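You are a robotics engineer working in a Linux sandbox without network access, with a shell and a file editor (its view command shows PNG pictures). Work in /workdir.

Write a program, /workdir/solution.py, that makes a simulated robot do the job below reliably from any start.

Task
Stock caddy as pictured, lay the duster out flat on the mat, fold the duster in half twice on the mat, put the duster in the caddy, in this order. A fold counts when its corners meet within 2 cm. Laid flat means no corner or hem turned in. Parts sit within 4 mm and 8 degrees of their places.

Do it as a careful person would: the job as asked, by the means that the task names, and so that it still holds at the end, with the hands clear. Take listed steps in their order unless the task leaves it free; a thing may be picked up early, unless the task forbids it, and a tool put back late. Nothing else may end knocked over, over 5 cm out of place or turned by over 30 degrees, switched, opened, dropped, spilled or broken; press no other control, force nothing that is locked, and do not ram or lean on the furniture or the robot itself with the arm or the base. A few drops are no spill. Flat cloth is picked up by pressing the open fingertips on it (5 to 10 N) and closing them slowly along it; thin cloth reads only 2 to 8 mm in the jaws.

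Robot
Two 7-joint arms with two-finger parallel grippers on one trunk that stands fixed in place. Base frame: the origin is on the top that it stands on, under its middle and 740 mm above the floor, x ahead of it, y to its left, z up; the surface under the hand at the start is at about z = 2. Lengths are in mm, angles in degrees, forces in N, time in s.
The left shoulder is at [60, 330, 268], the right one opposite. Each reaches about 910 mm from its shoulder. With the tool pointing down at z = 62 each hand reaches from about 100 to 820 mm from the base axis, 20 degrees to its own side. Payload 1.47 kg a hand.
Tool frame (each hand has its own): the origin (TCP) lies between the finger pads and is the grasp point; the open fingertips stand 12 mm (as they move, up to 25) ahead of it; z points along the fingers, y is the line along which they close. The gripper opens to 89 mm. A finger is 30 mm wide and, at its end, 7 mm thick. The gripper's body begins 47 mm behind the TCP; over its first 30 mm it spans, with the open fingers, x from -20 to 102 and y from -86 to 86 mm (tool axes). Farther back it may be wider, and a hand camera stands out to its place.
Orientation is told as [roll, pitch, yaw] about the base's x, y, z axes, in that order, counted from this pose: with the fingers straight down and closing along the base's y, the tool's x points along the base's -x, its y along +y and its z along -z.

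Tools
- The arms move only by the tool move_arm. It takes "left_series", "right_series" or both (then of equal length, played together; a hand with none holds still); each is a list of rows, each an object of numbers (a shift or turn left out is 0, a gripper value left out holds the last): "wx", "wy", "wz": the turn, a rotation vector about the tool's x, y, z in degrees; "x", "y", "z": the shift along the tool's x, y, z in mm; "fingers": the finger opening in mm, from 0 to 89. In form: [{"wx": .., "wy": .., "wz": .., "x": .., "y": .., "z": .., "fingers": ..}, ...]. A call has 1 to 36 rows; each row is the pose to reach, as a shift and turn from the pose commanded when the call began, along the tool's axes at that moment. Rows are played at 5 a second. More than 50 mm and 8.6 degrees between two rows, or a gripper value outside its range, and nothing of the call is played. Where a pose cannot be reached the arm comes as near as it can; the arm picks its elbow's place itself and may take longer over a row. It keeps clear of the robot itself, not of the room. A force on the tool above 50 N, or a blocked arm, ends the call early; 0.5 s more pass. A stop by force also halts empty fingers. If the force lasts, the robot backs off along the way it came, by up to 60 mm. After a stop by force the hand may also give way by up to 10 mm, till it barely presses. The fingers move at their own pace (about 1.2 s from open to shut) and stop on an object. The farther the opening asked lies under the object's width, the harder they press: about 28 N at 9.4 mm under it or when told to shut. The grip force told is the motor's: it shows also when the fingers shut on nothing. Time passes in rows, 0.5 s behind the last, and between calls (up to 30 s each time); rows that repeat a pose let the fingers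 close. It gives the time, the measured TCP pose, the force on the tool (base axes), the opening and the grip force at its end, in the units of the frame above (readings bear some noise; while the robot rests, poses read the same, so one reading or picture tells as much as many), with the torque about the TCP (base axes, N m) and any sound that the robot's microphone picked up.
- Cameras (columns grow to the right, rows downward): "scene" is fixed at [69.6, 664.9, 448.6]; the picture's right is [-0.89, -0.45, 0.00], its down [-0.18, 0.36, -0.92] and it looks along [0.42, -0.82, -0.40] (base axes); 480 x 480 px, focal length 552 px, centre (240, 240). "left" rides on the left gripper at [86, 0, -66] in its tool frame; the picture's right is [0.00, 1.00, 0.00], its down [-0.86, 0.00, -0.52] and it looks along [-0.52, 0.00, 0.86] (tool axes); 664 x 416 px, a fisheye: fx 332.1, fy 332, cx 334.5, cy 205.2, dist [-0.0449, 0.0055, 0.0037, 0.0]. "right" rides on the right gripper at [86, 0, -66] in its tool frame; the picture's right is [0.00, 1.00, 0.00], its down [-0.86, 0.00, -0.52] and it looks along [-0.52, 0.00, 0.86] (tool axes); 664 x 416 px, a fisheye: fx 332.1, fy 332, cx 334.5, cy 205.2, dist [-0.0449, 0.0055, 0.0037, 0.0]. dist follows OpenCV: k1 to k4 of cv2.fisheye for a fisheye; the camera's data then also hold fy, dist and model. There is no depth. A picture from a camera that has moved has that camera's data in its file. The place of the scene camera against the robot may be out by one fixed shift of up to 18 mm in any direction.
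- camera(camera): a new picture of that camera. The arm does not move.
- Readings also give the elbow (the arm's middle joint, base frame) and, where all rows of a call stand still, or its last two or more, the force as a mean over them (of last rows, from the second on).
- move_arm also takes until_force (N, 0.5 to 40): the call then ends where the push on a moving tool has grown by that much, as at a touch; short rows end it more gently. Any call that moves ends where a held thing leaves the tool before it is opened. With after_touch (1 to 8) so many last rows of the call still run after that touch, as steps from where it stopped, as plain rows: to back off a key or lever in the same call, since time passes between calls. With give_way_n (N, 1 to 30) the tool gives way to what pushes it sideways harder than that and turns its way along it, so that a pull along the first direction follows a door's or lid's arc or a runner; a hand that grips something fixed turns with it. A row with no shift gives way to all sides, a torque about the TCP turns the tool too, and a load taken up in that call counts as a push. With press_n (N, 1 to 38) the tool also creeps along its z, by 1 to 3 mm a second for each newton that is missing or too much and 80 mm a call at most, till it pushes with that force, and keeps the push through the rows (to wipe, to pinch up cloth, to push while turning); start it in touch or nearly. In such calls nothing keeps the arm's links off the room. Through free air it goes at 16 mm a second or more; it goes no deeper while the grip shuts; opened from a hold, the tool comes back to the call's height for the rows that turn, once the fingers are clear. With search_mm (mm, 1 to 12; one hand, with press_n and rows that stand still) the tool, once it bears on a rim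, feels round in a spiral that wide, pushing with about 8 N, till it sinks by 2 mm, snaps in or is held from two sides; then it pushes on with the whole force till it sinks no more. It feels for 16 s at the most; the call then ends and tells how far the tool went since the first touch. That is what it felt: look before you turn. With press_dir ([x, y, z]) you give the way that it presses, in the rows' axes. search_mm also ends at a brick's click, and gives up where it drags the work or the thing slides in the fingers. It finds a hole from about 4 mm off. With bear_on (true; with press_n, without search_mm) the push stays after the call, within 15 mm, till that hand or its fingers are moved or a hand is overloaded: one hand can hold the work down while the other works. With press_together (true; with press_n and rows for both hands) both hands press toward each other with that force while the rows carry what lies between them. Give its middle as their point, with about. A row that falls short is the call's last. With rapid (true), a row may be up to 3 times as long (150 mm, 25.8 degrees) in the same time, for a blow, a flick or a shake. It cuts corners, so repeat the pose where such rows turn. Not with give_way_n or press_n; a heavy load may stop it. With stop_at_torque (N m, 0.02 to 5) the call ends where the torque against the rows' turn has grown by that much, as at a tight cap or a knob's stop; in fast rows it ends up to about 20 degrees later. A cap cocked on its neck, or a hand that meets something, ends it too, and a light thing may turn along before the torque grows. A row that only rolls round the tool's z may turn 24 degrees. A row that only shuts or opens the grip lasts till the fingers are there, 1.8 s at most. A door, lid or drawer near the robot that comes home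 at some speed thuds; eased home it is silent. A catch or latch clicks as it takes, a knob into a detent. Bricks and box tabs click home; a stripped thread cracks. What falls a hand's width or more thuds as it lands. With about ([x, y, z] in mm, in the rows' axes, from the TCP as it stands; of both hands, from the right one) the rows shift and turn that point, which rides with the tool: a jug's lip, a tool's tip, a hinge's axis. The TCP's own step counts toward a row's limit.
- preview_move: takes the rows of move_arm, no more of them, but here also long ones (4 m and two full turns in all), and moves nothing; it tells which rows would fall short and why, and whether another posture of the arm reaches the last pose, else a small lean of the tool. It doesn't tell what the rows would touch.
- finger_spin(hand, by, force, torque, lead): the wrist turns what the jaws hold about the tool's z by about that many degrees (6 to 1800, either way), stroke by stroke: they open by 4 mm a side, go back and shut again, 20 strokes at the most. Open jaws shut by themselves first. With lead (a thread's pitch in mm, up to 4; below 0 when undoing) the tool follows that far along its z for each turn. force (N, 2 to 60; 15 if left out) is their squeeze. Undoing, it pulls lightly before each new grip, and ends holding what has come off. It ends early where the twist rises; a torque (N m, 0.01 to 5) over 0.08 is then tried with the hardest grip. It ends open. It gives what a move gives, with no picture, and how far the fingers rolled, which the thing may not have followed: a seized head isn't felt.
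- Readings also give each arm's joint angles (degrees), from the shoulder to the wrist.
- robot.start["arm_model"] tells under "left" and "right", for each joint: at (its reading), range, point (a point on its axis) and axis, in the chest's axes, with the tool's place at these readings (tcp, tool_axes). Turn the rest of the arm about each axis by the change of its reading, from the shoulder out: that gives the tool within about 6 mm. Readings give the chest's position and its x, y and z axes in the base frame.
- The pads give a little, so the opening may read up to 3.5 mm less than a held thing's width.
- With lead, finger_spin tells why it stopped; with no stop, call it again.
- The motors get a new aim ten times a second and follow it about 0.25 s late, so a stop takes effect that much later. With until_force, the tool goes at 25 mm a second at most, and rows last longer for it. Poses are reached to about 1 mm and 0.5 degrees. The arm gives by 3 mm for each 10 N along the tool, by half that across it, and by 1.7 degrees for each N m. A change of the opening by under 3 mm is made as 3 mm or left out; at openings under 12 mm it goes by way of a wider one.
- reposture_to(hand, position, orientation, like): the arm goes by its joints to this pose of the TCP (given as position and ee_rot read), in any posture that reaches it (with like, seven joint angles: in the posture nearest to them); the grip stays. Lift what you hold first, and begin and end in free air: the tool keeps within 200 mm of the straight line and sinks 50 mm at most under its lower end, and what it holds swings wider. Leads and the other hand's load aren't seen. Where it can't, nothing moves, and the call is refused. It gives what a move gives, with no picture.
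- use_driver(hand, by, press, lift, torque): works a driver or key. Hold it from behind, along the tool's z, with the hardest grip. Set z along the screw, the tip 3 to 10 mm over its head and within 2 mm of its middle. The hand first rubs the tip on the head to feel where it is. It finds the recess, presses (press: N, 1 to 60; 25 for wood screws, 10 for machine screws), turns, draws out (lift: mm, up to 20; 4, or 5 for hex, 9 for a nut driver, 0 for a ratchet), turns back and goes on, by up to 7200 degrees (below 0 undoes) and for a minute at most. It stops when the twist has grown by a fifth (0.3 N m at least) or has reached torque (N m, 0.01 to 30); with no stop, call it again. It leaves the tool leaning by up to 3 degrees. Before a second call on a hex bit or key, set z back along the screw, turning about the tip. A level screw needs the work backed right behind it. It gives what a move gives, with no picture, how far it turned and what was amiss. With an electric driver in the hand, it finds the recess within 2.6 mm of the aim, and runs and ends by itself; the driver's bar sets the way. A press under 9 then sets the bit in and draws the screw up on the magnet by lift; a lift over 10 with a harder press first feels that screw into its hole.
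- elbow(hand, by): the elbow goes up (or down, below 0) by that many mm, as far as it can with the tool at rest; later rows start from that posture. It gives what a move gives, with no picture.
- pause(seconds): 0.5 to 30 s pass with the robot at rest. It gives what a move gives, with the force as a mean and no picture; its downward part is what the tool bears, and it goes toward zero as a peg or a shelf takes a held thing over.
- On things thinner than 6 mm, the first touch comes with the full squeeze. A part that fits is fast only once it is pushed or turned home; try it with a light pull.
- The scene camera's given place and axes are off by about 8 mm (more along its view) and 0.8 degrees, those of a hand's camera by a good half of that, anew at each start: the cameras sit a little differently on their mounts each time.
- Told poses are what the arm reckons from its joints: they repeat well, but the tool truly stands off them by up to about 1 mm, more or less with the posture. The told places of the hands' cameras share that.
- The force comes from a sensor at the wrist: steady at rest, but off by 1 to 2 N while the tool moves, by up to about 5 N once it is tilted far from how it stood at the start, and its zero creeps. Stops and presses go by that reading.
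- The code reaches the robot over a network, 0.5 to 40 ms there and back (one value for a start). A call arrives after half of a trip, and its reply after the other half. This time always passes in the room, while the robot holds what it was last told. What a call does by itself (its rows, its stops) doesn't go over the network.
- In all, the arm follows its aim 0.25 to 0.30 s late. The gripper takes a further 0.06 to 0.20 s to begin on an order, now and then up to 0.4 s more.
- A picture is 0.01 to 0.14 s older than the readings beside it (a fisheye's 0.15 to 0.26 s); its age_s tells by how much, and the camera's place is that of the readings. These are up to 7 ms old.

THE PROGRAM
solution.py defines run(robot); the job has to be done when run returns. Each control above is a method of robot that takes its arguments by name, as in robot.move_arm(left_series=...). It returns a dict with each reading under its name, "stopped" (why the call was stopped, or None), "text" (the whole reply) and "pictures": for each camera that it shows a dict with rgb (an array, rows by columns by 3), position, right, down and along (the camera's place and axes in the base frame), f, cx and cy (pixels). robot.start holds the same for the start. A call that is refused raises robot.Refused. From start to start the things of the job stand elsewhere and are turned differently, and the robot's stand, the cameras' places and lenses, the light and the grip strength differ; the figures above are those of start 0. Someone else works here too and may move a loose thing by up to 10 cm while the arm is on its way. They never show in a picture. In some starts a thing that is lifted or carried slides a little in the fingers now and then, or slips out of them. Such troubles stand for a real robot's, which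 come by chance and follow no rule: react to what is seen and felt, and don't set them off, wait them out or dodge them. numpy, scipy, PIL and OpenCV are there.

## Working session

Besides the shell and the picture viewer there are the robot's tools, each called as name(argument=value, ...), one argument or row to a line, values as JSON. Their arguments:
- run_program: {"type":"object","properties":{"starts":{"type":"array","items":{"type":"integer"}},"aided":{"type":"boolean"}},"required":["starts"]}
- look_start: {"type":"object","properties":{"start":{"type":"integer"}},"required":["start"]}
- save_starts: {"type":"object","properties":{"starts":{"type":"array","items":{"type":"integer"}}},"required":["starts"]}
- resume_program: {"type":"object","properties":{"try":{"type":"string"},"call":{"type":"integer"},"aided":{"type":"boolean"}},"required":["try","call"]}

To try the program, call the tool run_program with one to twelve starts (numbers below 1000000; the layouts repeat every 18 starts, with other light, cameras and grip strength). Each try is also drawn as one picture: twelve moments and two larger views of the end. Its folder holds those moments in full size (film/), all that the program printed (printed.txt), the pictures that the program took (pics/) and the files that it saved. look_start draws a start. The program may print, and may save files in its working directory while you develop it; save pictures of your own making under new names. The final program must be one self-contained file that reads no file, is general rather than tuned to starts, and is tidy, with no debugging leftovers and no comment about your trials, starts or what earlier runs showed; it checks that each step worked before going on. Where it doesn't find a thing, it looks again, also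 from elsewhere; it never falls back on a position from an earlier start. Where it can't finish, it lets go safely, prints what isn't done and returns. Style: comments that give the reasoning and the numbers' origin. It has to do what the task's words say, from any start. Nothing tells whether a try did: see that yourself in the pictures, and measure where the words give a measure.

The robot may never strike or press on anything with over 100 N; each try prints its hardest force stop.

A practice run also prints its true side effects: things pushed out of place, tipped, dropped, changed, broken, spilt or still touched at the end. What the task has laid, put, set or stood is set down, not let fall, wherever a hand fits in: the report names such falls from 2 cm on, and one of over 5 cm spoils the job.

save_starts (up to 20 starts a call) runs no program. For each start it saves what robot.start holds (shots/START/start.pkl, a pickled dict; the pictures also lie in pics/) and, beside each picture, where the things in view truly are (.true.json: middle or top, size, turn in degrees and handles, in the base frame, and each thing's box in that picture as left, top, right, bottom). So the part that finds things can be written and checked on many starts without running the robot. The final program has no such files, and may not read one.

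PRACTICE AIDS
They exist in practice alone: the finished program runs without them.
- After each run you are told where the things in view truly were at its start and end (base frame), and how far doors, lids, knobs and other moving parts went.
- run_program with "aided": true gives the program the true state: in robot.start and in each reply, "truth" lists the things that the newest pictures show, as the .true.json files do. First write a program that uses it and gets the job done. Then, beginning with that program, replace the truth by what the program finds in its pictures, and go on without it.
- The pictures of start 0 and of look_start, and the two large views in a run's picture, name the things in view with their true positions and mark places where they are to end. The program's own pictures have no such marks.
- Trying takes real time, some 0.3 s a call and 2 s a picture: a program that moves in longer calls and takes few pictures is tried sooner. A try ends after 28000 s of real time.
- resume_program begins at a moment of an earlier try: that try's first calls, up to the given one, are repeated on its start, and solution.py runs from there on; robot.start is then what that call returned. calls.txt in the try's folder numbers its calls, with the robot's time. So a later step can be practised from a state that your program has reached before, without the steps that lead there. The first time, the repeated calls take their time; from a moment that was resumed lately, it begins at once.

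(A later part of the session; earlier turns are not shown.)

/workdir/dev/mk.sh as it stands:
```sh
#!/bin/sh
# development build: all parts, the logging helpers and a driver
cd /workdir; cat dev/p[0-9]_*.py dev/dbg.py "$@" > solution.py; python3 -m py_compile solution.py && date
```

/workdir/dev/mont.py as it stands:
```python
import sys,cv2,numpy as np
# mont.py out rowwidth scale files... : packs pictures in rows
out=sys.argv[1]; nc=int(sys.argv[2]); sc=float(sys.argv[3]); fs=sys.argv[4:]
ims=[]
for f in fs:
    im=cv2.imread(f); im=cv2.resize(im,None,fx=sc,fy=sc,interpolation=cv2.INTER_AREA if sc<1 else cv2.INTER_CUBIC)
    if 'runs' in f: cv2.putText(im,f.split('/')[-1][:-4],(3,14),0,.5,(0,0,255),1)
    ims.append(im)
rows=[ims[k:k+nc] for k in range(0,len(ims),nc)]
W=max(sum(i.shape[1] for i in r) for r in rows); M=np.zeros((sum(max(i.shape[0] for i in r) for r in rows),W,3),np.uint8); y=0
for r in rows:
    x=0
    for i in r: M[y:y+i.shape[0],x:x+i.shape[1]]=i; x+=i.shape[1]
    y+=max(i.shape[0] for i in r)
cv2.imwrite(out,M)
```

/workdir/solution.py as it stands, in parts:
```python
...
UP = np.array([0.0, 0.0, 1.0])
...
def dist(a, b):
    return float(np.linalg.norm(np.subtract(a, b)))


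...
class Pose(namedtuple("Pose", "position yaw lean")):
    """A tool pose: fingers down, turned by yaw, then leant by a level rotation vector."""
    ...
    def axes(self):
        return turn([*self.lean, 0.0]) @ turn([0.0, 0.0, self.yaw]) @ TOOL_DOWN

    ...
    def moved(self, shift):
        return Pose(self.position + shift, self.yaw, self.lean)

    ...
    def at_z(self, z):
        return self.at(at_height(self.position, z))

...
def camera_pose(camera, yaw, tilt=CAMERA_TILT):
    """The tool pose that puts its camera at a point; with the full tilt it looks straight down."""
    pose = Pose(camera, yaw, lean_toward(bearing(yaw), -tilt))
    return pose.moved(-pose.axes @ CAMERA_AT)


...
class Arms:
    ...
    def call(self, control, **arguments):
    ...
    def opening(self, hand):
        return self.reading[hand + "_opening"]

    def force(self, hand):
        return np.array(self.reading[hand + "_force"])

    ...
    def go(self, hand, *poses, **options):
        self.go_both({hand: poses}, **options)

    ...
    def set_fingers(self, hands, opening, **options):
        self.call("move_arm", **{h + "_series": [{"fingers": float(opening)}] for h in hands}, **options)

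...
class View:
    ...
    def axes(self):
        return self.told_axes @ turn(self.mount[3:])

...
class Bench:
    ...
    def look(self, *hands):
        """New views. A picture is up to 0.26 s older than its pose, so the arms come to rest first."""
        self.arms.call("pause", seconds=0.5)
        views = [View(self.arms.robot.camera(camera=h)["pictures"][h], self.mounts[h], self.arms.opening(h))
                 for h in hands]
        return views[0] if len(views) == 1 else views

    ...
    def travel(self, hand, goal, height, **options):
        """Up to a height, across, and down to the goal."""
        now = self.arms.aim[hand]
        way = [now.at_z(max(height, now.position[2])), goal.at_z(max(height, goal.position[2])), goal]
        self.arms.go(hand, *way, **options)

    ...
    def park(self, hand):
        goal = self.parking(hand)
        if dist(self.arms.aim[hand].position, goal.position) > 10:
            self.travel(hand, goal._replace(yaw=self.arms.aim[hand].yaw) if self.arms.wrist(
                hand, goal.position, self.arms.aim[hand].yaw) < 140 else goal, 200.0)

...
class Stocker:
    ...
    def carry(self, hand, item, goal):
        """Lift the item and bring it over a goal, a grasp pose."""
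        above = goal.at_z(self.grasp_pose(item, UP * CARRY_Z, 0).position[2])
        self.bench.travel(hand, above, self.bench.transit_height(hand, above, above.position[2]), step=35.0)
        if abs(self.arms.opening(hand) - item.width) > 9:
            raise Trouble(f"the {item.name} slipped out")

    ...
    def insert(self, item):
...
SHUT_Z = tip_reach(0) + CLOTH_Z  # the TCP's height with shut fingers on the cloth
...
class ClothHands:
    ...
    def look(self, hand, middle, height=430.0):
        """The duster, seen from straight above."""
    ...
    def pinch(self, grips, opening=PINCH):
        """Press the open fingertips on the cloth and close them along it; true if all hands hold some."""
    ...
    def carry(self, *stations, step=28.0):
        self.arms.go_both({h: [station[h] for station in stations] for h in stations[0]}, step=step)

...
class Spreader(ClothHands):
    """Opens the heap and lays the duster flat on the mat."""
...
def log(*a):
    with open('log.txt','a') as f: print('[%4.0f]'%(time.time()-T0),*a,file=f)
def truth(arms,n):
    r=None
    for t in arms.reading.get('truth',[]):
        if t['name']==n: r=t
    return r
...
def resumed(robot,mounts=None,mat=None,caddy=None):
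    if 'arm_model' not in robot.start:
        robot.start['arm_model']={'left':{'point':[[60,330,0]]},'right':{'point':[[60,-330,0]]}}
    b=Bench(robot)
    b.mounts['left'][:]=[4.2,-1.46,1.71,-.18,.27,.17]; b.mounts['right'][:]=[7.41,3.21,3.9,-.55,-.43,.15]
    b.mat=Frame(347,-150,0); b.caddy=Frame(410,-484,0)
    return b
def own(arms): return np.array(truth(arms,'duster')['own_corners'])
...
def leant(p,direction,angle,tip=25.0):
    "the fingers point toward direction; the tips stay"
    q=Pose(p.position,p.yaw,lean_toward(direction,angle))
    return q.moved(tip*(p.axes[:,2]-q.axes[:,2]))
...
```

View /workdir/runs/038_start0/pics/290_scene.png

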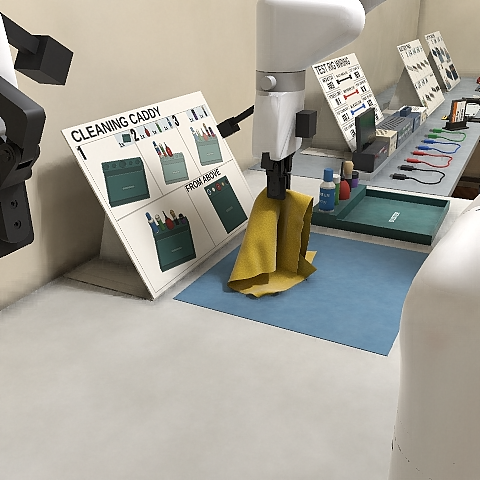

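```bash
cd /workdir; cat > dev/c18.py <<'EOF'
def pw(a,tag):
    o=own(a); log(tag,'t %.0f'%a.reading['t'],o.astype(int).tolist(),'AB %.0f DC %.0f AD %.0f BC %.0f AC %.0f BD %.0f'%tuple(dist(o[i],o[j]) for i,j in ((0,3),(1,2),(0,1),(3,2),(0,2),(3,1))),'top',truth(a,'duster')['top_z'],'open',a.opening('left'),a.opening('right'))
def run(robot):
    b=resumed(robot); a=b.arms; f=Spreader(b); h='right'
    # the left camera watches from the near side
    p=camera_pose((215,-20,150),-35,-15)
    b.travel('left',p,250)
    if not f.pinch({h:Pose([400,-120,SHUT_Z-4],-180)},80): b.look(h); return
    a.call('camera',camera='left'); a.call('camera',camera='right')
    for z in (60,110,185):
        f.carry({h:Pose([400,-120,z],-180)},step=15); pw(a,'z%d'%z); b.look('left')
    a.call('camera',camera='scene')
    f.carry(*({h:Pose([400,y,z],-180)} for y,z in ((-50,185),(-80,145),(-190,48),(-215,36))),step=20); pw(a,'down'); b.look(h)
    a.set_fingers([h],25); pw(a,'opened')
    a.go(h,a.aim[h].at_z(130)); pw(a,'up'); a.call('camera',camera='scene')
    b.park('left')
    f.look(h,(400,-150),250)
EOF
sh dev/mk.sh dev/c18.py; python3 - <<'EOF'
import sys; sys.path.insert(0,'/workdir')
from solution import *
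p=camera_pose((215,-20,150),-35,-15); print(p, p.axes@np.array([-.52,0,.86]))
EOF
```

```text
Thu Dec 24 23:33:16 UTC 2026
Pose(position=array([297.04, -77.44, 108.51]), yaw=-35.0, lean=array([ -8.6 , -12.29])) [ 0.59 -0.42 -0.7 ]
```

```bash
cd /workdir; sed -i 's/camera_pose((215,-20,150),-35,-15)/camera_pose((160,20,160),-30,-12)/' dev/c18.py; sh dev/mk.sh dev/c18.py
```

```text
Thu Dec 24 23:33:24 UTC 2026
```

resume_program(
  try="034_start0",
  call=233,
  aided=true,
)

```text
start 0: the program ran to its end; ended at 474 s after 32 calls; force stops 0; side effects: none; picture: runs/039_start0/film.png
truly, at the start (base frame, mm): screen spray middle [449.0, 274.0, 58.0], turned 85.0 degrees; swab tube middle [626.0, 182.0, 45.0], turned -84.0 degrees; air blower middle [498.0, 130.0, 54.0], turned -149.0 degrees; keyboard brush middle [426.0, 58.0, 48.0], turned -137.0 degrees; putty pot middle [402.0, 115.0, 30.0], turned 148.0 degrees; duster middle [184.0, 205.0, 17.0], its own corners [[280.0, 258.0, 1.0], [250.0, 203.0, 29.0], [96.0, 129.0, 1.0], [108.0, 250.0, 17.0]], 25% lying open; mat top [347.0, -150.0, 2.0], turned -90.0 degrees; caddy top [288.0, -475.0, 4.0], turned -90.0 degrees; leaflet middle [643.0, -158.0, 133.0], turned -89.0 degrees
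truly, at the end (base frame, mm): screen spray middle [410.0, -394.0, 62.0], turned 60.0 degrees; swab tube middle [410.0, -439.0, 49.0], turned -114.0 degrees; air blower middle [409.0, -488.0, 58.0], turned -157.0 degrees; keyboard brush middle [410.0, -536.0, 52.0], turned -167.0 degrees; putty pot middle [410.0, -576.0, 34.0], turned 118.0 degrees; duster middle [413.0, -142.0, 18.0], its own corners [[422.0, -179.0, 2.0], [424.0, -44.0, 2.0], [356.0, -98.0, 2.0], [348.0, -151.0, 5.0]], 24% lying open; mat top [347.0, -150.0, 2.0], turned -90.0 degrees; caddy top [284.0, -483.0, 4.0], turned -90.0 degrees; leaflet middle [643.0, -158.0, 133.0], turned -89.0 degrees; caddy middle [313.0, -483.0, 15.0], turned -90.0 degrees
```

```bash
cd /workdir; cut -c1-250 runs/039_start0/log.txt; python3 dev/mont.py v/b.png 3 0.8 $(ls runs/039_start0/pics/*.png | tail -n +2)
```

```text
[  18] level {'right': -0.23} [7.3]
[  44] pinched 6.5s t=442.0 right [401.4, -118.9, 28.4] [-0.1, 0.2, 180.0] F [-0.1, -1.1, 8.0] open 10.1 27.9 q [27, 10, 4, 143, -1, 26, 33] 
[  49] eased t=443.5 right [399.6, -118.9, 29.7] [0.0, 0.0, 180.0] F [-0.2, -0.2, 0.1] open 10.1 27.3 q [27, 9, 4, 143, -1, 26, 33] 
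[  49]  t=444 own [[348, -236, 7], [354, -33, 2], [357, -4, 7], [348, -216, 4]] open 0.4 top 36.0 
[  58] z60 t 445 [[348, -236, 7], [354, -33, 2], [348, -12, 12], [346, -212, 4]] AB 24 DC 24 AD 203 BC 200 AC 224 BD 179 top 66.0 open 88.4 10.1
[  67] z110 t 447 [[350, -235, 8], [354, -34, 2], [332, -75, 4], [336, -155, 6]] AB 81 DC 47 AD 201 BC 80 AC 161 BD 122 top 113.0 open 88.4 10.1
[  78] z185 t 450 [[393, -210, 3], [418, -60, 2], [356, -114, 44], [345, -136, 67]] AB 109 DC 92 AD 152 BC 34 AC 111 BD 124 top 189.0 open 88.4 10.1
[  98] down t 455 [[422, -179, 2], [424, -44, 2], [357, -100, 2], [347, -152, 5]] AB 80 DC 87 AD 135 BC 53 AC 102 BD 133 top 55.0 open 88.4 10.1
[ 107] opened t 457 [[422, -179, 2], [424, -44, 2], [357, -98, 2], [347, -151, 4]] AB 80 DC 86 AD 135 BC 54 AC 104 BD 132 top 55.0 open 88.4 25.2
[ 111] up t 458 [[422, -179, 2], [424, -44, 2], [356, -98, 2], [348, -151, 5]] AB 79 DC 87 AD 135 BC 54 AC 104 BD 131 top 55.0 open 88.4 25.2
[ 129] LOOK area 0.26 t=474 own [[422, -179, 2], [424, -44, 2], [356, -98, 2], [348, -151, 5]] open 0.24 top 55.0 
[ 129] [(array([ 352., -249.]), 87, 0.6), (array([437., -19.]), 63, 3.8), (array([368., -73.]), 108, 3.8)]
```

View /workdir/v/b.png

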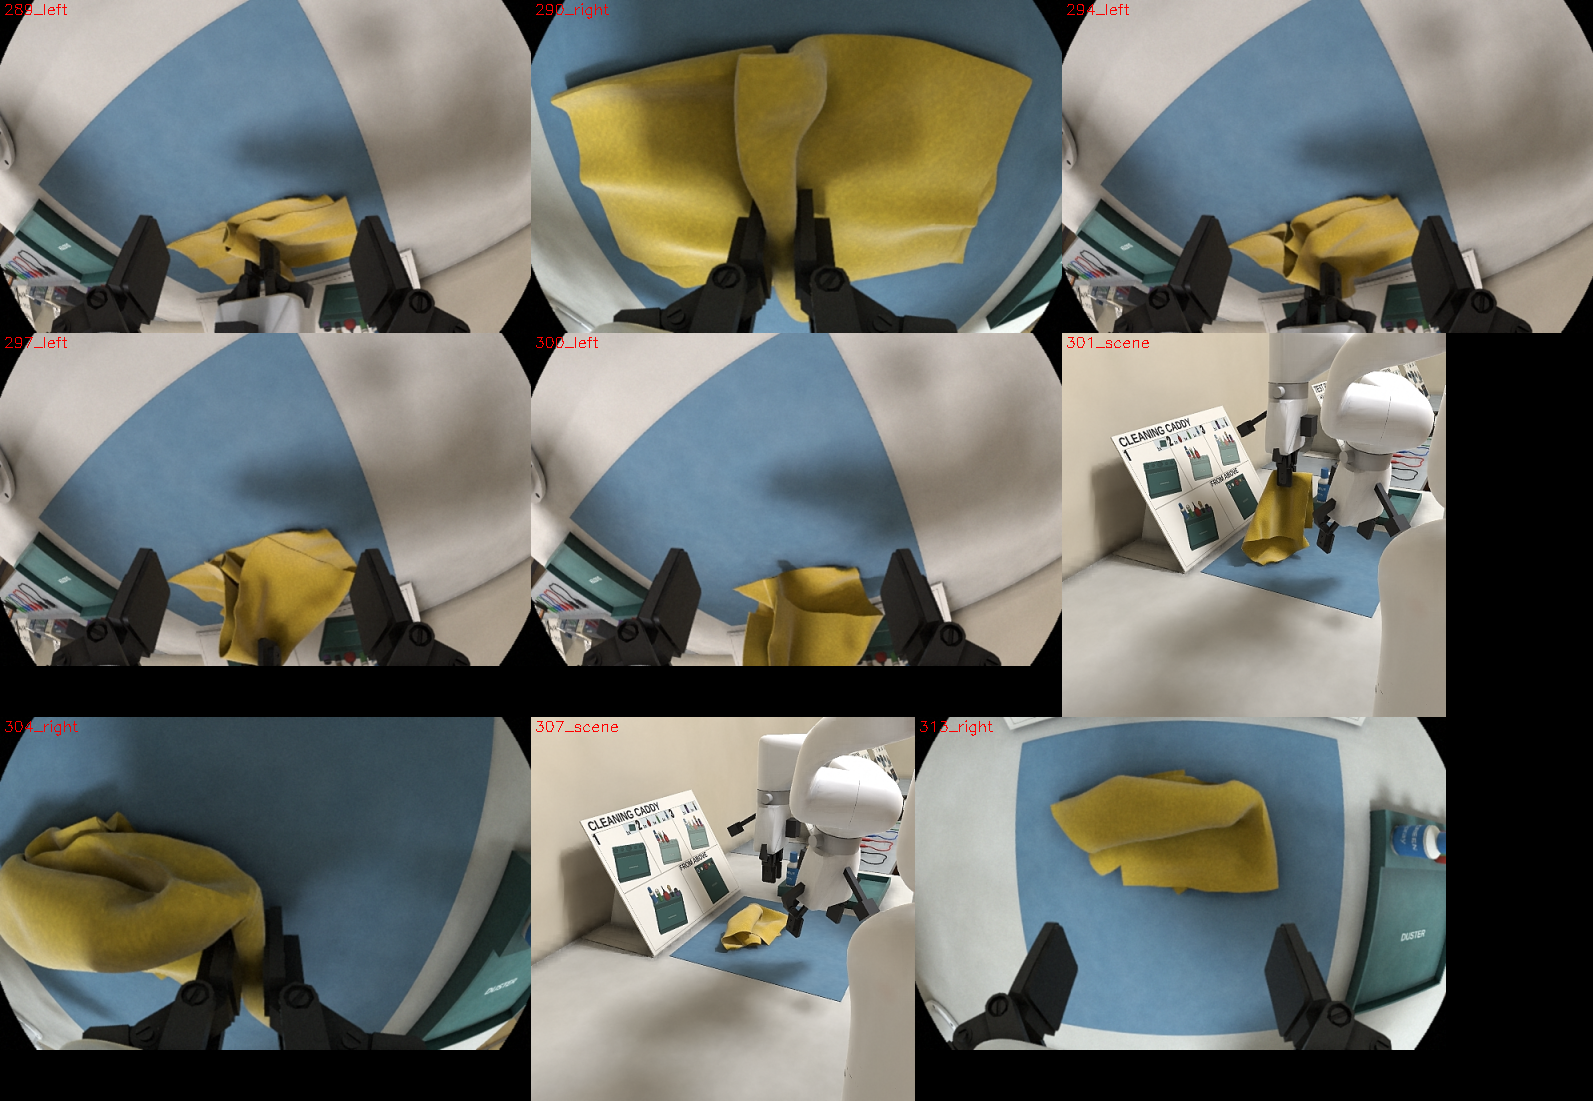

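```bash
cd /workdir; python3 - <<'EOF'
import cv2,numpy as np
ims=[]
for n in (289,294,297):
    im=cv2.imread(f'runs/039_start0/pics/{n}_left.png')[::-1,::-1]
    c=im[0:190,200:480]
    ims.append(cv2.resize(c,None,fx=3,fy=3,interpolation=cv2.INTER_CUBIC))
im=cv2.imread('runs/039_start0/pics/290_right.png')[226:416,190:470]
ims.append(cv2.resize(im,None,fx=3,fy=3,interpolation=cv2.INTER_CUBIC))
o=np.vstack([np.hstack(ims[:2]),np.hstack(ims[2:])])
cv2.imwrite('v/b.png',np.clip(255*(o/255.)**0.7,0,255).astype(np.uint8))
EOF
```

```text
(no output)
```

View /workdir/v/b.png

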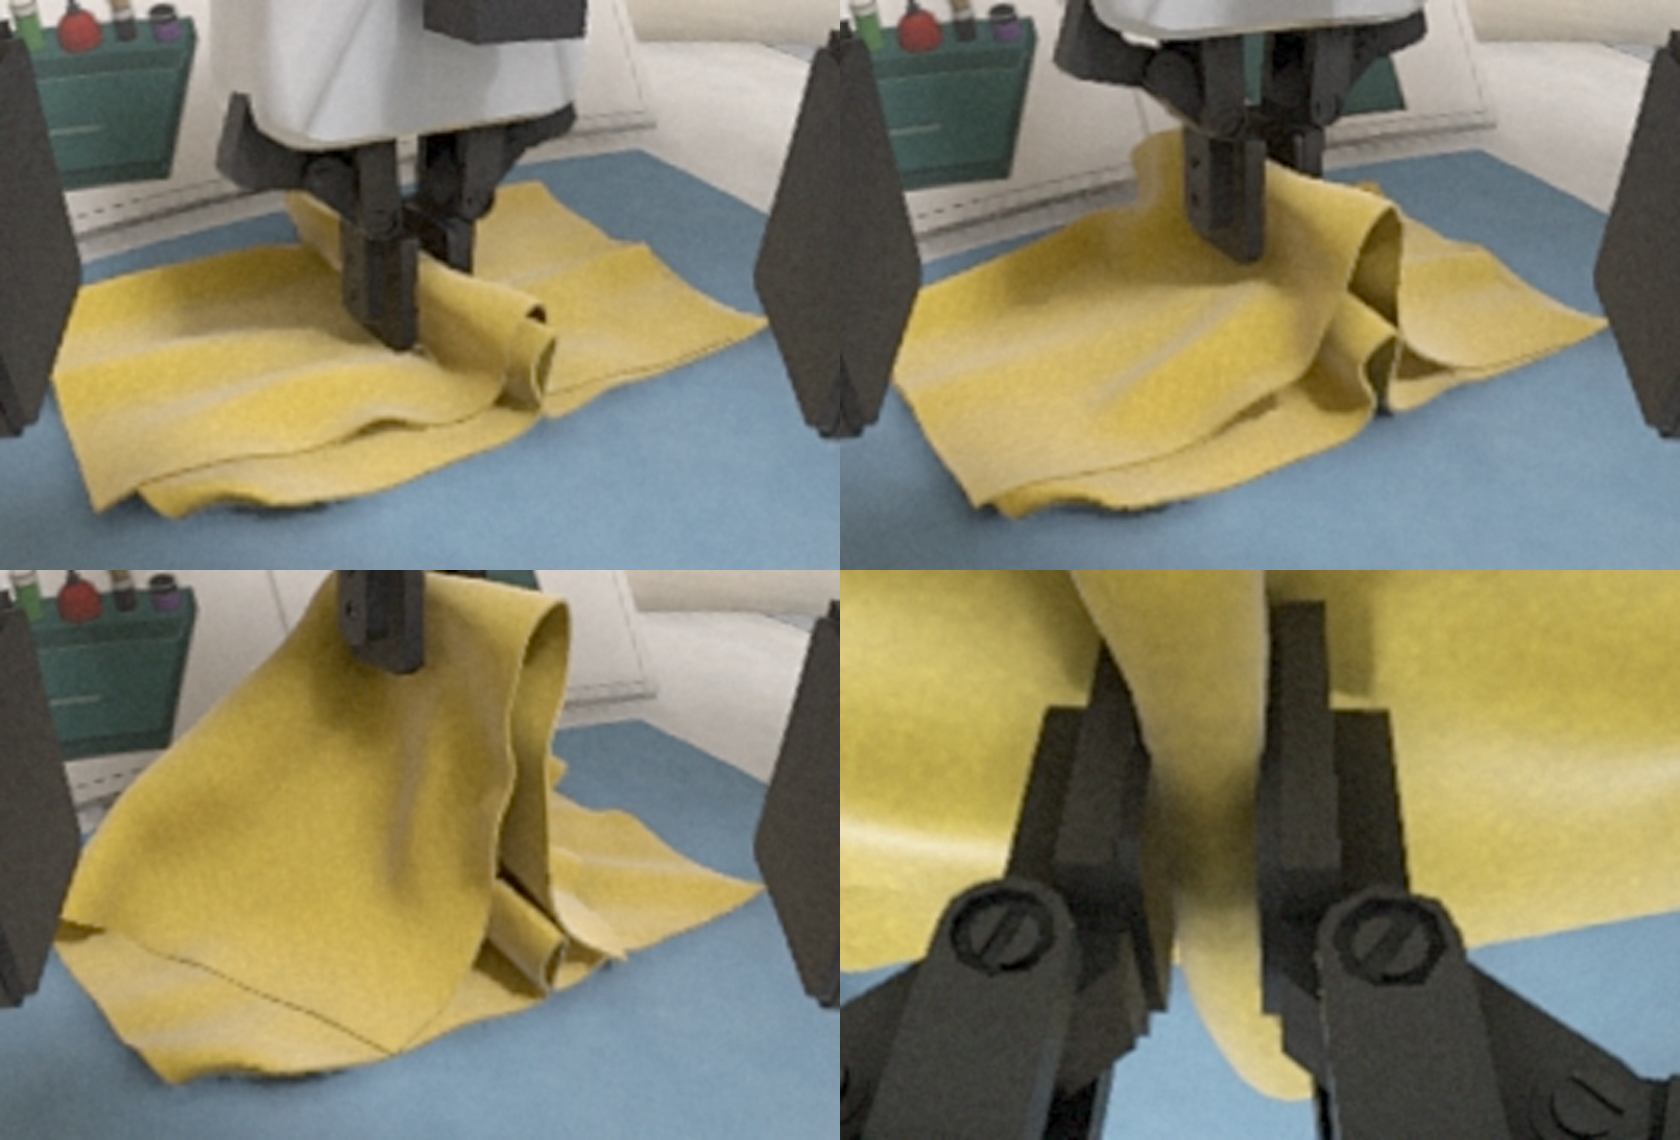

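```bash
cd /workdir; cat > dev/c19.py <<'EOF'
def pw(a,tag):
    o=own(a); log(tag,'t %.0f'%a.reading['t'],o.astype(int).tolist(),'AB %.0f DC %.0f AD %.0f BC %.0f AC %.0f BD %.0f'%tuple(dist(o[i],o[j]) for i,j in ((0,3),(1,2),(0,1),(3,2),(0,2),(3,1))),'top',truth(a,'duster')['top_z'],'open',a.opening('left'),a.opening('right'),a.reading['right_finger_force'],a.force('right'))
def run(robot):
    b=resumed(robot); a=b.arms; f=Spreader(b); h='right'
    p=camera_pose((190,-60,130),-15,-25)
    b.travel('left',p,250)
    if not f.pinch({h:Pose([400,-120,SHUT_Z-4],-180)},70): b.look(h); return
    P=a.aim[h]
    a.call('pause',seconds=2); pw(a,'wait')
    a.set_fingers([h],16); pw(a,'16'); a.set_fingers([h],0); pw(a,'regrip'); b.look('left')
    a.set_fingers([h],24); pw(a,'24'); a.go(h,P.moved(UP*8)); a.set_fingers([h],0); pw(a,'regrip higher'); b.look('left')
    a.set_fingers([h],24); a.go(h,P.moved([-25,0,1])); a.set_fingers([h],0); pw(a,'regrip nearer edge'); b.look('left')
    a.set_fingers([h],24); a.go(h,leant(P.moved([-10,0,4]),[0,1],25)); a.set_fingers([h],0); pw(a,'regrip leant'); b.look('left')
    f.carry({h:a.aim[h].moved(UP*50)},step=15); pw(a,'lift'); b.look('left')
    a.set_fingers([h],13); pw(a,'13'); a.set_fingers([h],0); pw(a,'regrip air'); b.look('left')
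EOF
sh dev/mk.sh dev/c19.py; python3 - <<'EOF'
import sys; sys.path.insert(0,'/workdir')
from solution import *
p=camera_pose((190,-60,130),-15,-25); print(p, p.axes@np.array([-.52,0,.86]))
p=camera_pose((150,-30,130),-20,-25); print(p, p.axes@np.array([-.52,0,.86]))
EOF
```

```text
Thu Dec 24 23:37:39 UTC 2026
Pose(position=array([292.23, -87.39, 106.53]), yaw=-15.0, lean=array([ -6.47, -24.15])) [ 0.81 -0.22 -0.56]
Pose(position=array([249.45, -66.2 , 106.53]), yaw=-20.0, lean=array([ -8.55, -23.49])) [ 0.78 -0.29 -0.56]
```

```bash
cd /workdir; sed -i 's/camera_pose((190,-60,130),-15,-25)/camera_pose((165,-15,130),-22,-18)/' dev/c19.py; sh dev/mk.sh dev/c19.py
```

```text
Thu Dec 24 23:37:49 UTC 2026
```

resume_program(
  try="034_start0",
  call=233,
  aided=true,
)

```text
start 0: the program ran to its end; ended at 478 s after 35 calls; force stops 0; side effects: duster is still touched; picture: runs/040_start0/film.png
truly, at the start (base frame, mm): screen spray middle [449.0, 274.0, 58.0], turned 85.0 degrees; swab tube middle [626.0, 182.0, 45.0], turned -84.0 degrees; air blower middle [498.0, 130.0, 54.0], turned -149.0 degrees; keyboard brush middle [426.0, 58.0, 48.0], turned -137.0 degrees; putty pot middle [402.0, 115.0, 30.0], turned 148.0 degrees; duster middle [184.0, 205.0, 17.0], its own corners [[280.0, 258.0, 1.0], [250.0, 203.0, 29.0], [96.0, 129.0, 1.0], [108.0, 250.0, 17.0]], 25% lying open; mat top [347.0, -150.0, 2.0], turned -90.0 degrees; caddy top [288.0, -475.0, 4.0], turned -90.0 degrees; leaflet middle [643.0, -158.0, 133.0], turned -89.0 degrees
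truly, at the end (base frame, mm): screen spray middle [410.0, -394.0, 62.0], turned 60.0 degrees; swab tube middle [410.0, -439.0, 49.0], turned -114.0 degrees; air blower middle [409.0, -488.0, 58.0], turned -157.0 degrees; keyboard brush middle [410.0, -536.0, 52.0], turned -167.0 degrees; putty pot middle [410.0, -576.0, 34.0], turned 118.0 degrees; duster middle [407.0, -119.0, 21.0], its own corners [[338.0, -207.0, 7.0], [353.0, -52.0, 2.0], [341.0, -30.0, 11.0], [339.0, -186.0, 3.0]], 34% lying open; mat top [347.0, -150.0, 2.0], turned -90.0 degrees; caddy top [284.0, -483.0, 4.0], turned -90.0 degrees; leaflet middle [643.0, -158.0, 133.0], turned -89.0 degrees; caddy middle [313.0, -483.0, 15.0], turned -90.0 degrees
```

```bash
cd /workdir; R=$(ls -d runs/* | tail -1); cut -c1-250 $R/log.txt; cat > dev/zoom.py <<'EOF'
import cv2,numpy as np,sys,os
fs=sys.argv[1:]
ims=[]
for f in fs:
    im=cv2.imread(f)[::-1,::-1]
    c=cv2.resize(np.ascontiguousarray(im[0:200,190:490]),None,fx=1.7,fy=1.7,interpolation=cv2.INTER_CUBIC)
    cv2.putText(c,os.path.basename(f),(3,14),0,.5,(0,0,255),1); ims.append(c)
while len(ims)%3: ims.append(ims[0]*0)
o=np.vstack([np.hstack(ims[k:k+3]) for k in range(0,len(ims),3)])
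cv2.imwrite('v/b.png',np.clip(255*(o/255.)**0.7,0,255).astype(np.uint8))
EOF
python3 dev/zoom.py $(ls $R/pics/*left.png | tail -n +2)
```

```text
[  22] level {'right': -0.43} [9.2]
[  69] pinched 9.3s t=445.3 right [401.2, -118.9, 28.5] [-0.2, 0.1, 179.8] F [-0.3, -0.6, 7.8] open 10.1 27.1 q [28, 10, 3, 143, -1, 26, 32] 
[  76] eased t=446.9 right [399.9, -119.7, 29.1] [-0.1, -0.1, 179.8] F [0.4, 0.1, 0.9] open 9.7 26.7 q [27, 9, 3, 143, -1, 26, 32] 
[  76]  t=447 own [[349, -236, 8], [354, -31, 2], [356, -1, 3], [344, -217, 2]] open 0.41 top 36.0 
[  87] wait t 449 [[349, -236, 8], [354, -31, 2], [356, -1, 3], [344, -217, 2]] AB 21 DC 30 AD 205 BC 216 AC 235 BD 186 top 36.0 open 88.4 9.7 26.4 [0.4 0.  0.7]
[  93] 16 t 451 [[348, -240, 7], [353, -30, 2], [356, 2, 4], [344, -220, 3]] AB 21 DC 32 AD 210 BC 222 AC 242 BD 190 top 35.0 open 88.4 16.0 0.1 [-0.1 -0.1  0.8]
[  99] regrip t 452 [[348, -239, 7], [353, -30, 2], [355, -1, 6], [345, -218, 3]] AB 22 DC 29 AD 209 BC 217 AC 238 BD 188 top 36.0 open 88.4 10.1 26.5 [-0.1 -0.2  0.2]
[ 109] 24 t 455 [[348, -243, 7], [353, -30, 2], [355, 2, 3], [344, -224, 3]] AB 20 DC 32 AD 213 BC 226 AC 245 BD 194 top 35.0 open 88.4 23.5 0.1 [ 0.1 -0.1  0.1]
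[ 117] regrip higher t 457 [[348, -242, 7], [353, -30, 2], [355, 2, 4], [345, -222, 4]] AB 20 DC 32 AD 212 BC 224 AC 244 BD 192 top 37.0 open 88.4 10.1 27.9 [-0.1 -0.6 -0.1]
[ 153] regrip nearer edge t 466 [[339, -232, 7], [353, -30, 2], [345, -7, 11], [337, -214, 3]] AB 19 DC 26 AD 203 BC 207 AC 225 BD 185 top 44.0 open 88.4 4.0 9.4 [-0.2 -0.6  1.2]
[ 178] regrip leant t 471 [[344, -225, 7], [353, -30, 2], [345, -9, 9], [344, -204, 3]] AB 21 DC 24 AD 195 BC 195 AC 216 BD 174 top 36.0 open 88.4 7.1 22.0 [-0.3 -0.1  0.2]
[ 189] lift t 474 [[338, -205, 5], [353, -52, 2], [343, -31, 11], [339, -185, 3]] AB 20 DC 25 AD 154 BC 154 AC 174 BD 134 top 84.0 open 88.4 6.7 22.0 [-0.1 -0.5  0. ]
[ 199] 13 t 476 [[338, -207, 7], [353, -52, 2], [343, -31, 12], [339, -186, 3]] AB 21 DC 25 AD 156 BC 155 AC 176 BD 135 top 81.0 open 88.4 13.2 0.1 [-0.2 -0.3  0. ]
[ 205] regrip air t 477 [[338, -207, 7], [353, -52, 2], [341, -30, 11], [339, -186, 3]] AB 21 DC 27 AD 156 BC 156 AC 177 BD 135 top 83.0 open 88.4 8.4 25.4 [-0.1 -0.3  0.2]
```

View /workdir/v/b.png

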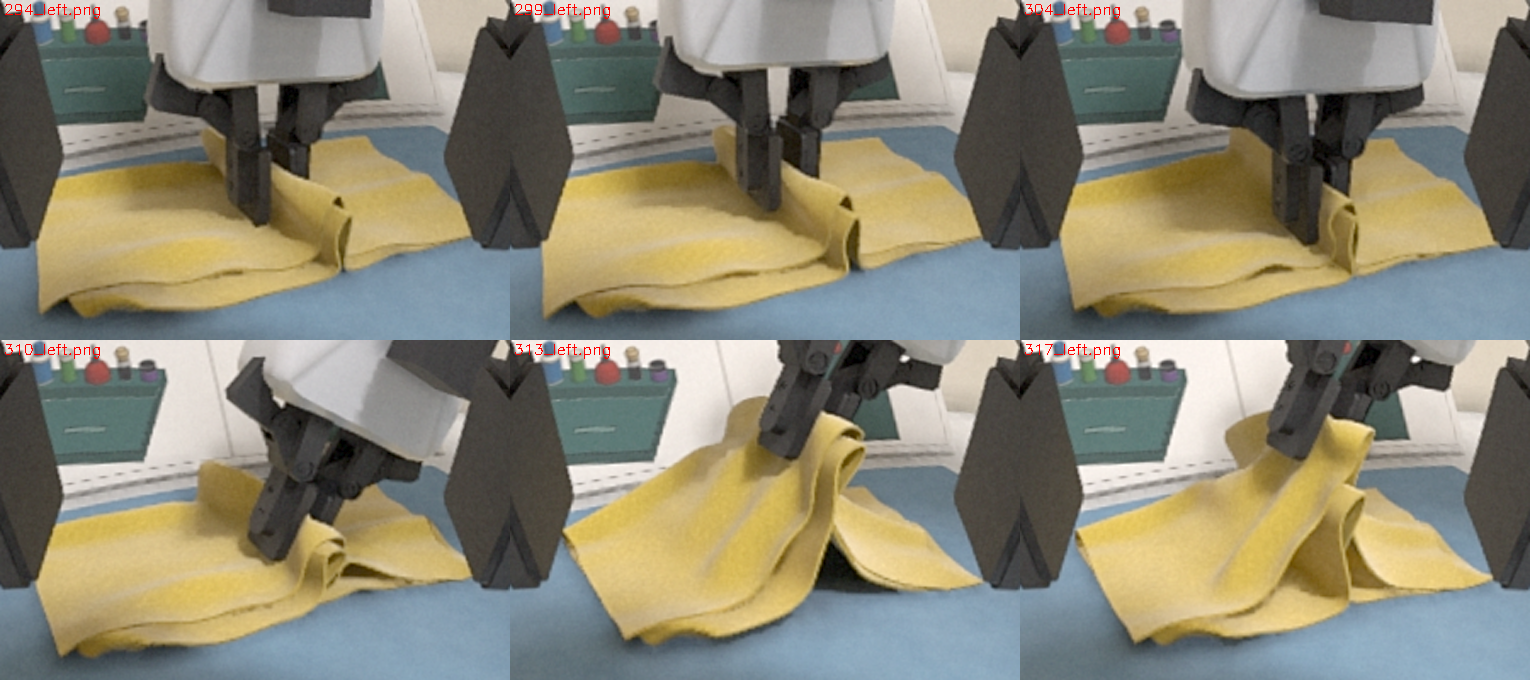

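```bash
cd /workdir; cat >> dev/dbg.py <<'EOF'
def pw(a,tag):
    o=own(a); log(tag,'t %.0f'%a.reading['t'],o.astype(int).tolist(),'AB %.0f DC %.0f AD %.0f BC %.0f AC %.0f BD %.0f'%tuple(dist(o[i],o[j]) for i,j in ((0,3),(1,2),(0,1),(3,2),(0,2),(3,1))),'top',truth(a,'duster')['top_z'],truth(a,'duster')['lies_open'],'open',a.opening('left'),a.opening('right'))
EOF
cat > dev/c20.py <<'EOF'
def run(robot):
    b=resumed(robot); a=b.arms; f=Spreader(b); h='right'
    p=camera_pose((165,-15,130),-22,-18)
    b.travel('left',p,250)
    X=383
    if not f.pinch({h:Pose([X,-120,SHUT_Z-2],-180)},55): b.look(h); return
    P=a.aim[h]
    for k in range(3):
        if a.opening(h)<7.5: break
        a.set_fingers([h],22); a.go(h,leant(P.moved([0,0,3]),[0,-1 if k%2==0 else 1],25)); a.set_fingers([h],0); pw(a,'regrip leant')
    b.look('left')
    f.carry({h:Pose([X,-120,90],-180)},step=15); pw(a,'lift'); b.look('left')
    f.carry({h:Pose([X,-120,185],-180)},step=15); pw(a,'top'); a.call('camera',camera='scene'); b.park('left')
    f.carry(*({h:Pose([X-40,y,z],-180)} for y,z in ((-50,185),(-75,150),(-180,52),(-205,40))),step=20); pw(a,'down'); b.look(h)
    a.set_fingers([h],25); pw(a,'opened')
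    a.go(h,a.aim[h].at_z(130)); pw(a,'up'); a.call('camera',camera='scene')
    f.look(h,(370,-150),250)
EOF
sh dev/mk.sh dev/c20.py
```

```text
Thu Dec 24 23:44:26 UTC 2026
```

resume_program(
  try="034_start0",
  call=233,
  aided=true,
)

```text
start 0: the program ran to its end; ended at 488 s after 36 calls; force stops 0; side effects: none; picture: runs/041_start0/film.png
truly, at the start (base frame, mm): screen spray middle [449.0, 274.0, 58.0], turned 85.0 degrees; swab tube middle [626.0, 182.0, 45.0], turned -84.0 degrees; air blower middle [498.0, 130.0, 54.0], turned -149.0 degrees; keyboard brush middle [426.0, 58.0, 48.0], turned -137.0 degrees; putty pot middle [402.0, 115.0, 30.0], turned 148.0 degrees; duster middle [184.0, 205.0, 17.0], its own corners [[280.0, 258.0, 1.0], [250.0, 203.0, 29.0], [96.0, 129.0, 1.0], [108.0, 250.0, 17.0]], 25% lying open; mat top [347.0, -150.0, 2.0], turned -90.0 degrees; caddy top [288.0, -475.0, 4.0], turned -90.0 degrees; leaflet middle [643.0, -158.0, 133.0], turned -89.0 degrees
truly, at the end (base frame, mm): screen spray middle [410.0, -394.0, 62.0], turned 60.0 degrees; swab tube middle [410.0, -439.0, 49.0], turned -114.0 degrees; air blower middle [409.0, -488.0, 58.0], turned -157.0 degrees; keyboard brush middle [410.0, -536.0, 52.0], turned -167.0 degrees; putty pot middle [410.0, -576.0, 34.0], turned 118.0 degrees; duster middle [363.0, -131.0, 15.0], its own corners [[364.0, -245.0, 8.0], [346.0, -19.0, 2.0], [292.0, -84.0, 2.0], [316.0, -94.0, 2.0]], 28% lying open; mat top [347.0, -150.0, 2.0], turned -90.0 degrees; caddy top [284.0, -483.0, 4.0], turned -90.0 degrees; leaflet middle [643.0, -158.0, 133.0], turned -89.0 degrees; caddy middle [313.0, -483.0, 15.0], turned -90.0 degrees
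```

```bash
cd /workdir; R=$(ls -d runs/* | tail -1); cut -c1-250 $R/log.txt; python3 dev/mont.py v/b.png 3 0.7 $(ls $R/pics/*.png | tail -n +2)
```

```text
[  21] level {'right': -0.37} [7.7]
[  52] pinched 7.1s t=443.2 right [384.0, -119.0, 28.6] [-0.2, 0.1, -179.7] F [0.2, -0.7, 8.2] open 10.5 27.9 q [28, 8, 4, 146, -1, 25, 33] 
[  58] eased t=444.8 right [382.7, -119.9, 29.7] [-0.1, -0.2, -179.7] F [-0.3, -0.2, 0.1] open 10.5 27.4 q [27, 7, 4, 146, -1, 25, 33] 
[  58]  t=445 own [[339, -244, 7], [350, -16, 2], [340, 3, 11], [337, -223, 3]] open 0.45 top 28.0 
[  73] regrip leant t 449 [[340, -247, 7], [348, -20, 2], [337, -2, 11], [337, -227, 3]] AB 21 DC 23 AD 227 BC 225 AC 245 BD 207 top 25.0 0.45 open 88.4 9.2
[  89] regrip leant t 454 [[337, -243, 7], [346, -16, 2], [337, 4, 13], [335, -222, 3]] AB 21 DC 25 AD 227 BC 226 AC 247 BD 206 top 25.0 0.45 open 88.4 9.2
[ 104] regrip leant t 458 [[337, -247, 7], [346, -20, 2], [335, -3, 11], [335, -228, 3]] AB 20 DC 22 AD 227 BC 225 AC 244 BD 208 top 23.0 0.46 open 88.4 10.5
[ 116] lift t 461 [[337, -247, 7], [346, -20, 2], [322, -29, 10], [330, -203, 2]] AB 45 DC 27 AD 227 BC 174 AC 219 BD 184 top 80.0 0.43 open 88.4 9.7
[ 129] top t 464 [[338, -248, 5], [346, -20, 2], [332, -117, 40], [332, -138, 55]] AB 121 DC 105 AD 228 BC 26 AC 136 BD 130 top 175.0 0.27 open 88.4 9.7
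[ 174] down t 481 [[364, -246, 8], [346, -19, 2], [292, -85, 2], [316, -95, 3]] AB 159 DC 85 AD 228 BC 26 AC 176 BD 82 top 55.0 0.28 open 88.4 9.7
[ 182] opened t 483 [[364, -245, 8], [346, -19, 2], [292, -84, 2], [316, -94, 2]] AB 159 DC 85 AD 227 BC 26 AC 176 BD 81 top 56.0 0.28 open 88.4 24.8
[ 186] up t 484 [[364, -245, 8], [346, -19, 2], [292, -84, 2], [316, -94, 2]] AB 159 DC 85 AD 227 BC 26 AC 176 BD 81 top 56.0 0.28 open 88.4 24.8
[ 192] LOOK area 0.29 t=488 own [[364, -245, 8], [346, -19, 2], [292, -84, 2], [316, -94, 2]] open 0.28 top 56.0 
[ 192] [(array([ 304., -220.]), 86, 0.9), (array([ 365., -248.]), 71, 3.3), (array([ 440., -138.]), 99, 2.0), (array([351.,  11.]), 63, 4.5), (array([292., -91.]), 112, 4.0)]
```

```bash
cd /workdir; cat > dev/c20.py <<'EOF'
def run(robot):
    b=resumed(robot); a=b.arms; f=Spreader(b); h='right'
    p=camera_pose((165,-15,130),-22,-18)
    b.travel('left',p,250)
    X=390; Y=-109
    if not f.pinch({h:Pose([X,Y,SHUT_Z],-180)},48): b.look(h); return
    P=a.aim[h]
    b.look('left')
    f.carry({h:Pose([X,Y,90],-180)},step=15); pw(a,'lift'); b.look('left')
    if own(a)[0][1]<-235: return
    b.park('left')
    f.carry({h:Pose([X,Y,185],-180)},step=15); pw(a,'top'); a.call('camera',camera='scene')
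    f.carry(*({h:Pose([X-40,y,z],-180)} for y,z in ((-50,185),(-75,150),(-180,52),(-205,40))),step=20); pw(a,'down'); b.look(h)
    a.set_fingers([h],25); pw(a,'opened')
    a.go(h,a.aim[h].at_z(130)); pw(a,'up'); a.call('camera',camera='scene')
    f.look(h,(370,-150),250)
EOF
sh dev/mk.sh dev/c20.py
```

```text
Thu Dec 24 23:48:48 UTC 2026
```

resume_program(
  try="034_start0",
  call=233,
  aided=true,
)

```text
start 0: the program ran to its end; ended at 478 s after 28 calls; force stops 0; side effects: none; picture: runs/042_start0/film.png
truly, at the start (base frame, mm): screen spray middle [449.0, 274.0, 58.0], turned 85.0 degrees; swab tube middle [626.0, 182.0, 45.0], turned -84.0 degrees; air blower middle [498.0, 130.0, 54.0], turned -149.0 degrees; keyboard brush middle [426.0, 58.0, 48.0], turned -137.0 degrees; putty pot middle [402.0, 115.0, 30.0], turned 148.0 degrees; duster middle [184.0, 205.0, 17.0], its own corners [[280.0, 258.0, 1.0], [250.0, 203.0, 29.0], [96.0, 129.0, 1.0], [108.0, 250.0, 17.0]], 25% lying open; mat top [347.0, -150.0, 2.0], turned -90.0 degrees; caddy top [288.0, -475.0, 4.0], turned -90.0 degrees; leaflet middle [643.0, -158.0, 133.0], turned -89.0 degrees
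truly, at the end (base frame, mm): screen spray middle [410.0, -394.0, 62.0], turned 60.0 degrees; swab tube middle [410.0, -439.0, 49.0], turned -114.0 degrees; air blower middle [409.0, -488.0, 58.0], turned -157.0 degrees; keyboard brush middle [410.0, -536.0, 52.0], turned -167.0 degrees; putty pot middle [410.0, -576.0, 34.0], turned 118.0 degrees; duster middle [362.0, -155.0, 10.0], its own corners [[299.0, -72.0, 2.0], [315.0, -107.0, 6.0], [297.0, -100.0, 21.0], [300.0, -104.0, 3.0]], 26% lying open; mat top [347.0, -150.0, 2.0], turned -90.0 degrees; caddy top [284.0, -483.0, 4.0], turned -90.0 degrees; leaflet middle [643.0, -158.0, 133.0], turned -89.0 degrees; caddy middle [313.0, -483.0, 15.0], turned -90.0 degrees
```

```bash
cd /workdir; R=$(ls -d runs/* | tail -1); cut -c1-250 $R/log.txt; python3 dev/mont.py v/b.png 3 0.7 $(ls $R/pics/*.png | tail -n +2)
```

```text
[  21] level {'right': -0.46} [7.4]
[  25] level {'right': -0.37} [7.6]
[  63] pinched 9.6s t=446.5 right [391.1, -107.9, 28.2] [0.0, 0.1, -179.9] F [-1.5, -1.4, 9.3] open 3.6 6.7 q [28, 9, 5, 144, -2, 26, 35] 
[  70] eased t=448.0 right [389.7, -108.4, 29.3] [0.1, -0.1, -180.0] F [0.1, -0.4, 0.5] open 3.6 7.1 q [28, 9, 5, 144, -1, 26, 35] 
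[  70]  t=448 own [[344, -249, 7], [350, -21, 2], [345, 2, 10], [342, -227, 4]] open 0.43 top 32.0 
[  81] lift t 451 [[336, -219, 6], [346, -51, 2], [337, -32, 9], [335, -197, 4]] AB 22 DC 22 AD 168 BC 165 AC 187 BD 146 top 88.0 0.34 open 88.4 3.6
[ 145] top t 466 [[335, -120, 19], [354, -112, 63], [333, -99, 63], [336, -126, 44]] AB 26 DC 25 AD 49 BC 33 AC 49 BD 30 top 180.0 0.09 open 88.4 3.6
[ 163] down t 470 [[299, -72, 2], [315, -107, 6], [297, -102, 21], [300, -104, 2]] AB 32 DC 24 AD 39 BC 19 AC 36 BD 16 top 37.0 0.24 open 88.4 3.6
[ 172] opened t 472 [[299, -72, 2], [315, -107, 6], [297, -100, 21], [300, -104, 3]] AB 32 DC 24 AD 39 BC 19 AC 34 BD 16 top 32.0 0.25 open 88.4 24.8
[ 175] up t 474 [[299, -72, 2], [315, -107, 6], [297, -100, 21], [300, -104, 3]] AB 32 DC 24 AD 39 BC 19 AC 34 BD 16 top 27.0 0.26 open 88.4 24.8
[ 182] LOOK area 0.27 t=478 own [[299, -72, 2], [315, -107, 6], [297, -100, 21], [300, -104, 3]] open 0.26 top 27.0 
[ 182] [(array([ 436., -214.]), 94, 0.6), (array([417., -89.]), 108, 2.1), (array([302., -75.]), 108, 2.9), (array([ 292., -214.]), 128, 4.9)]
```

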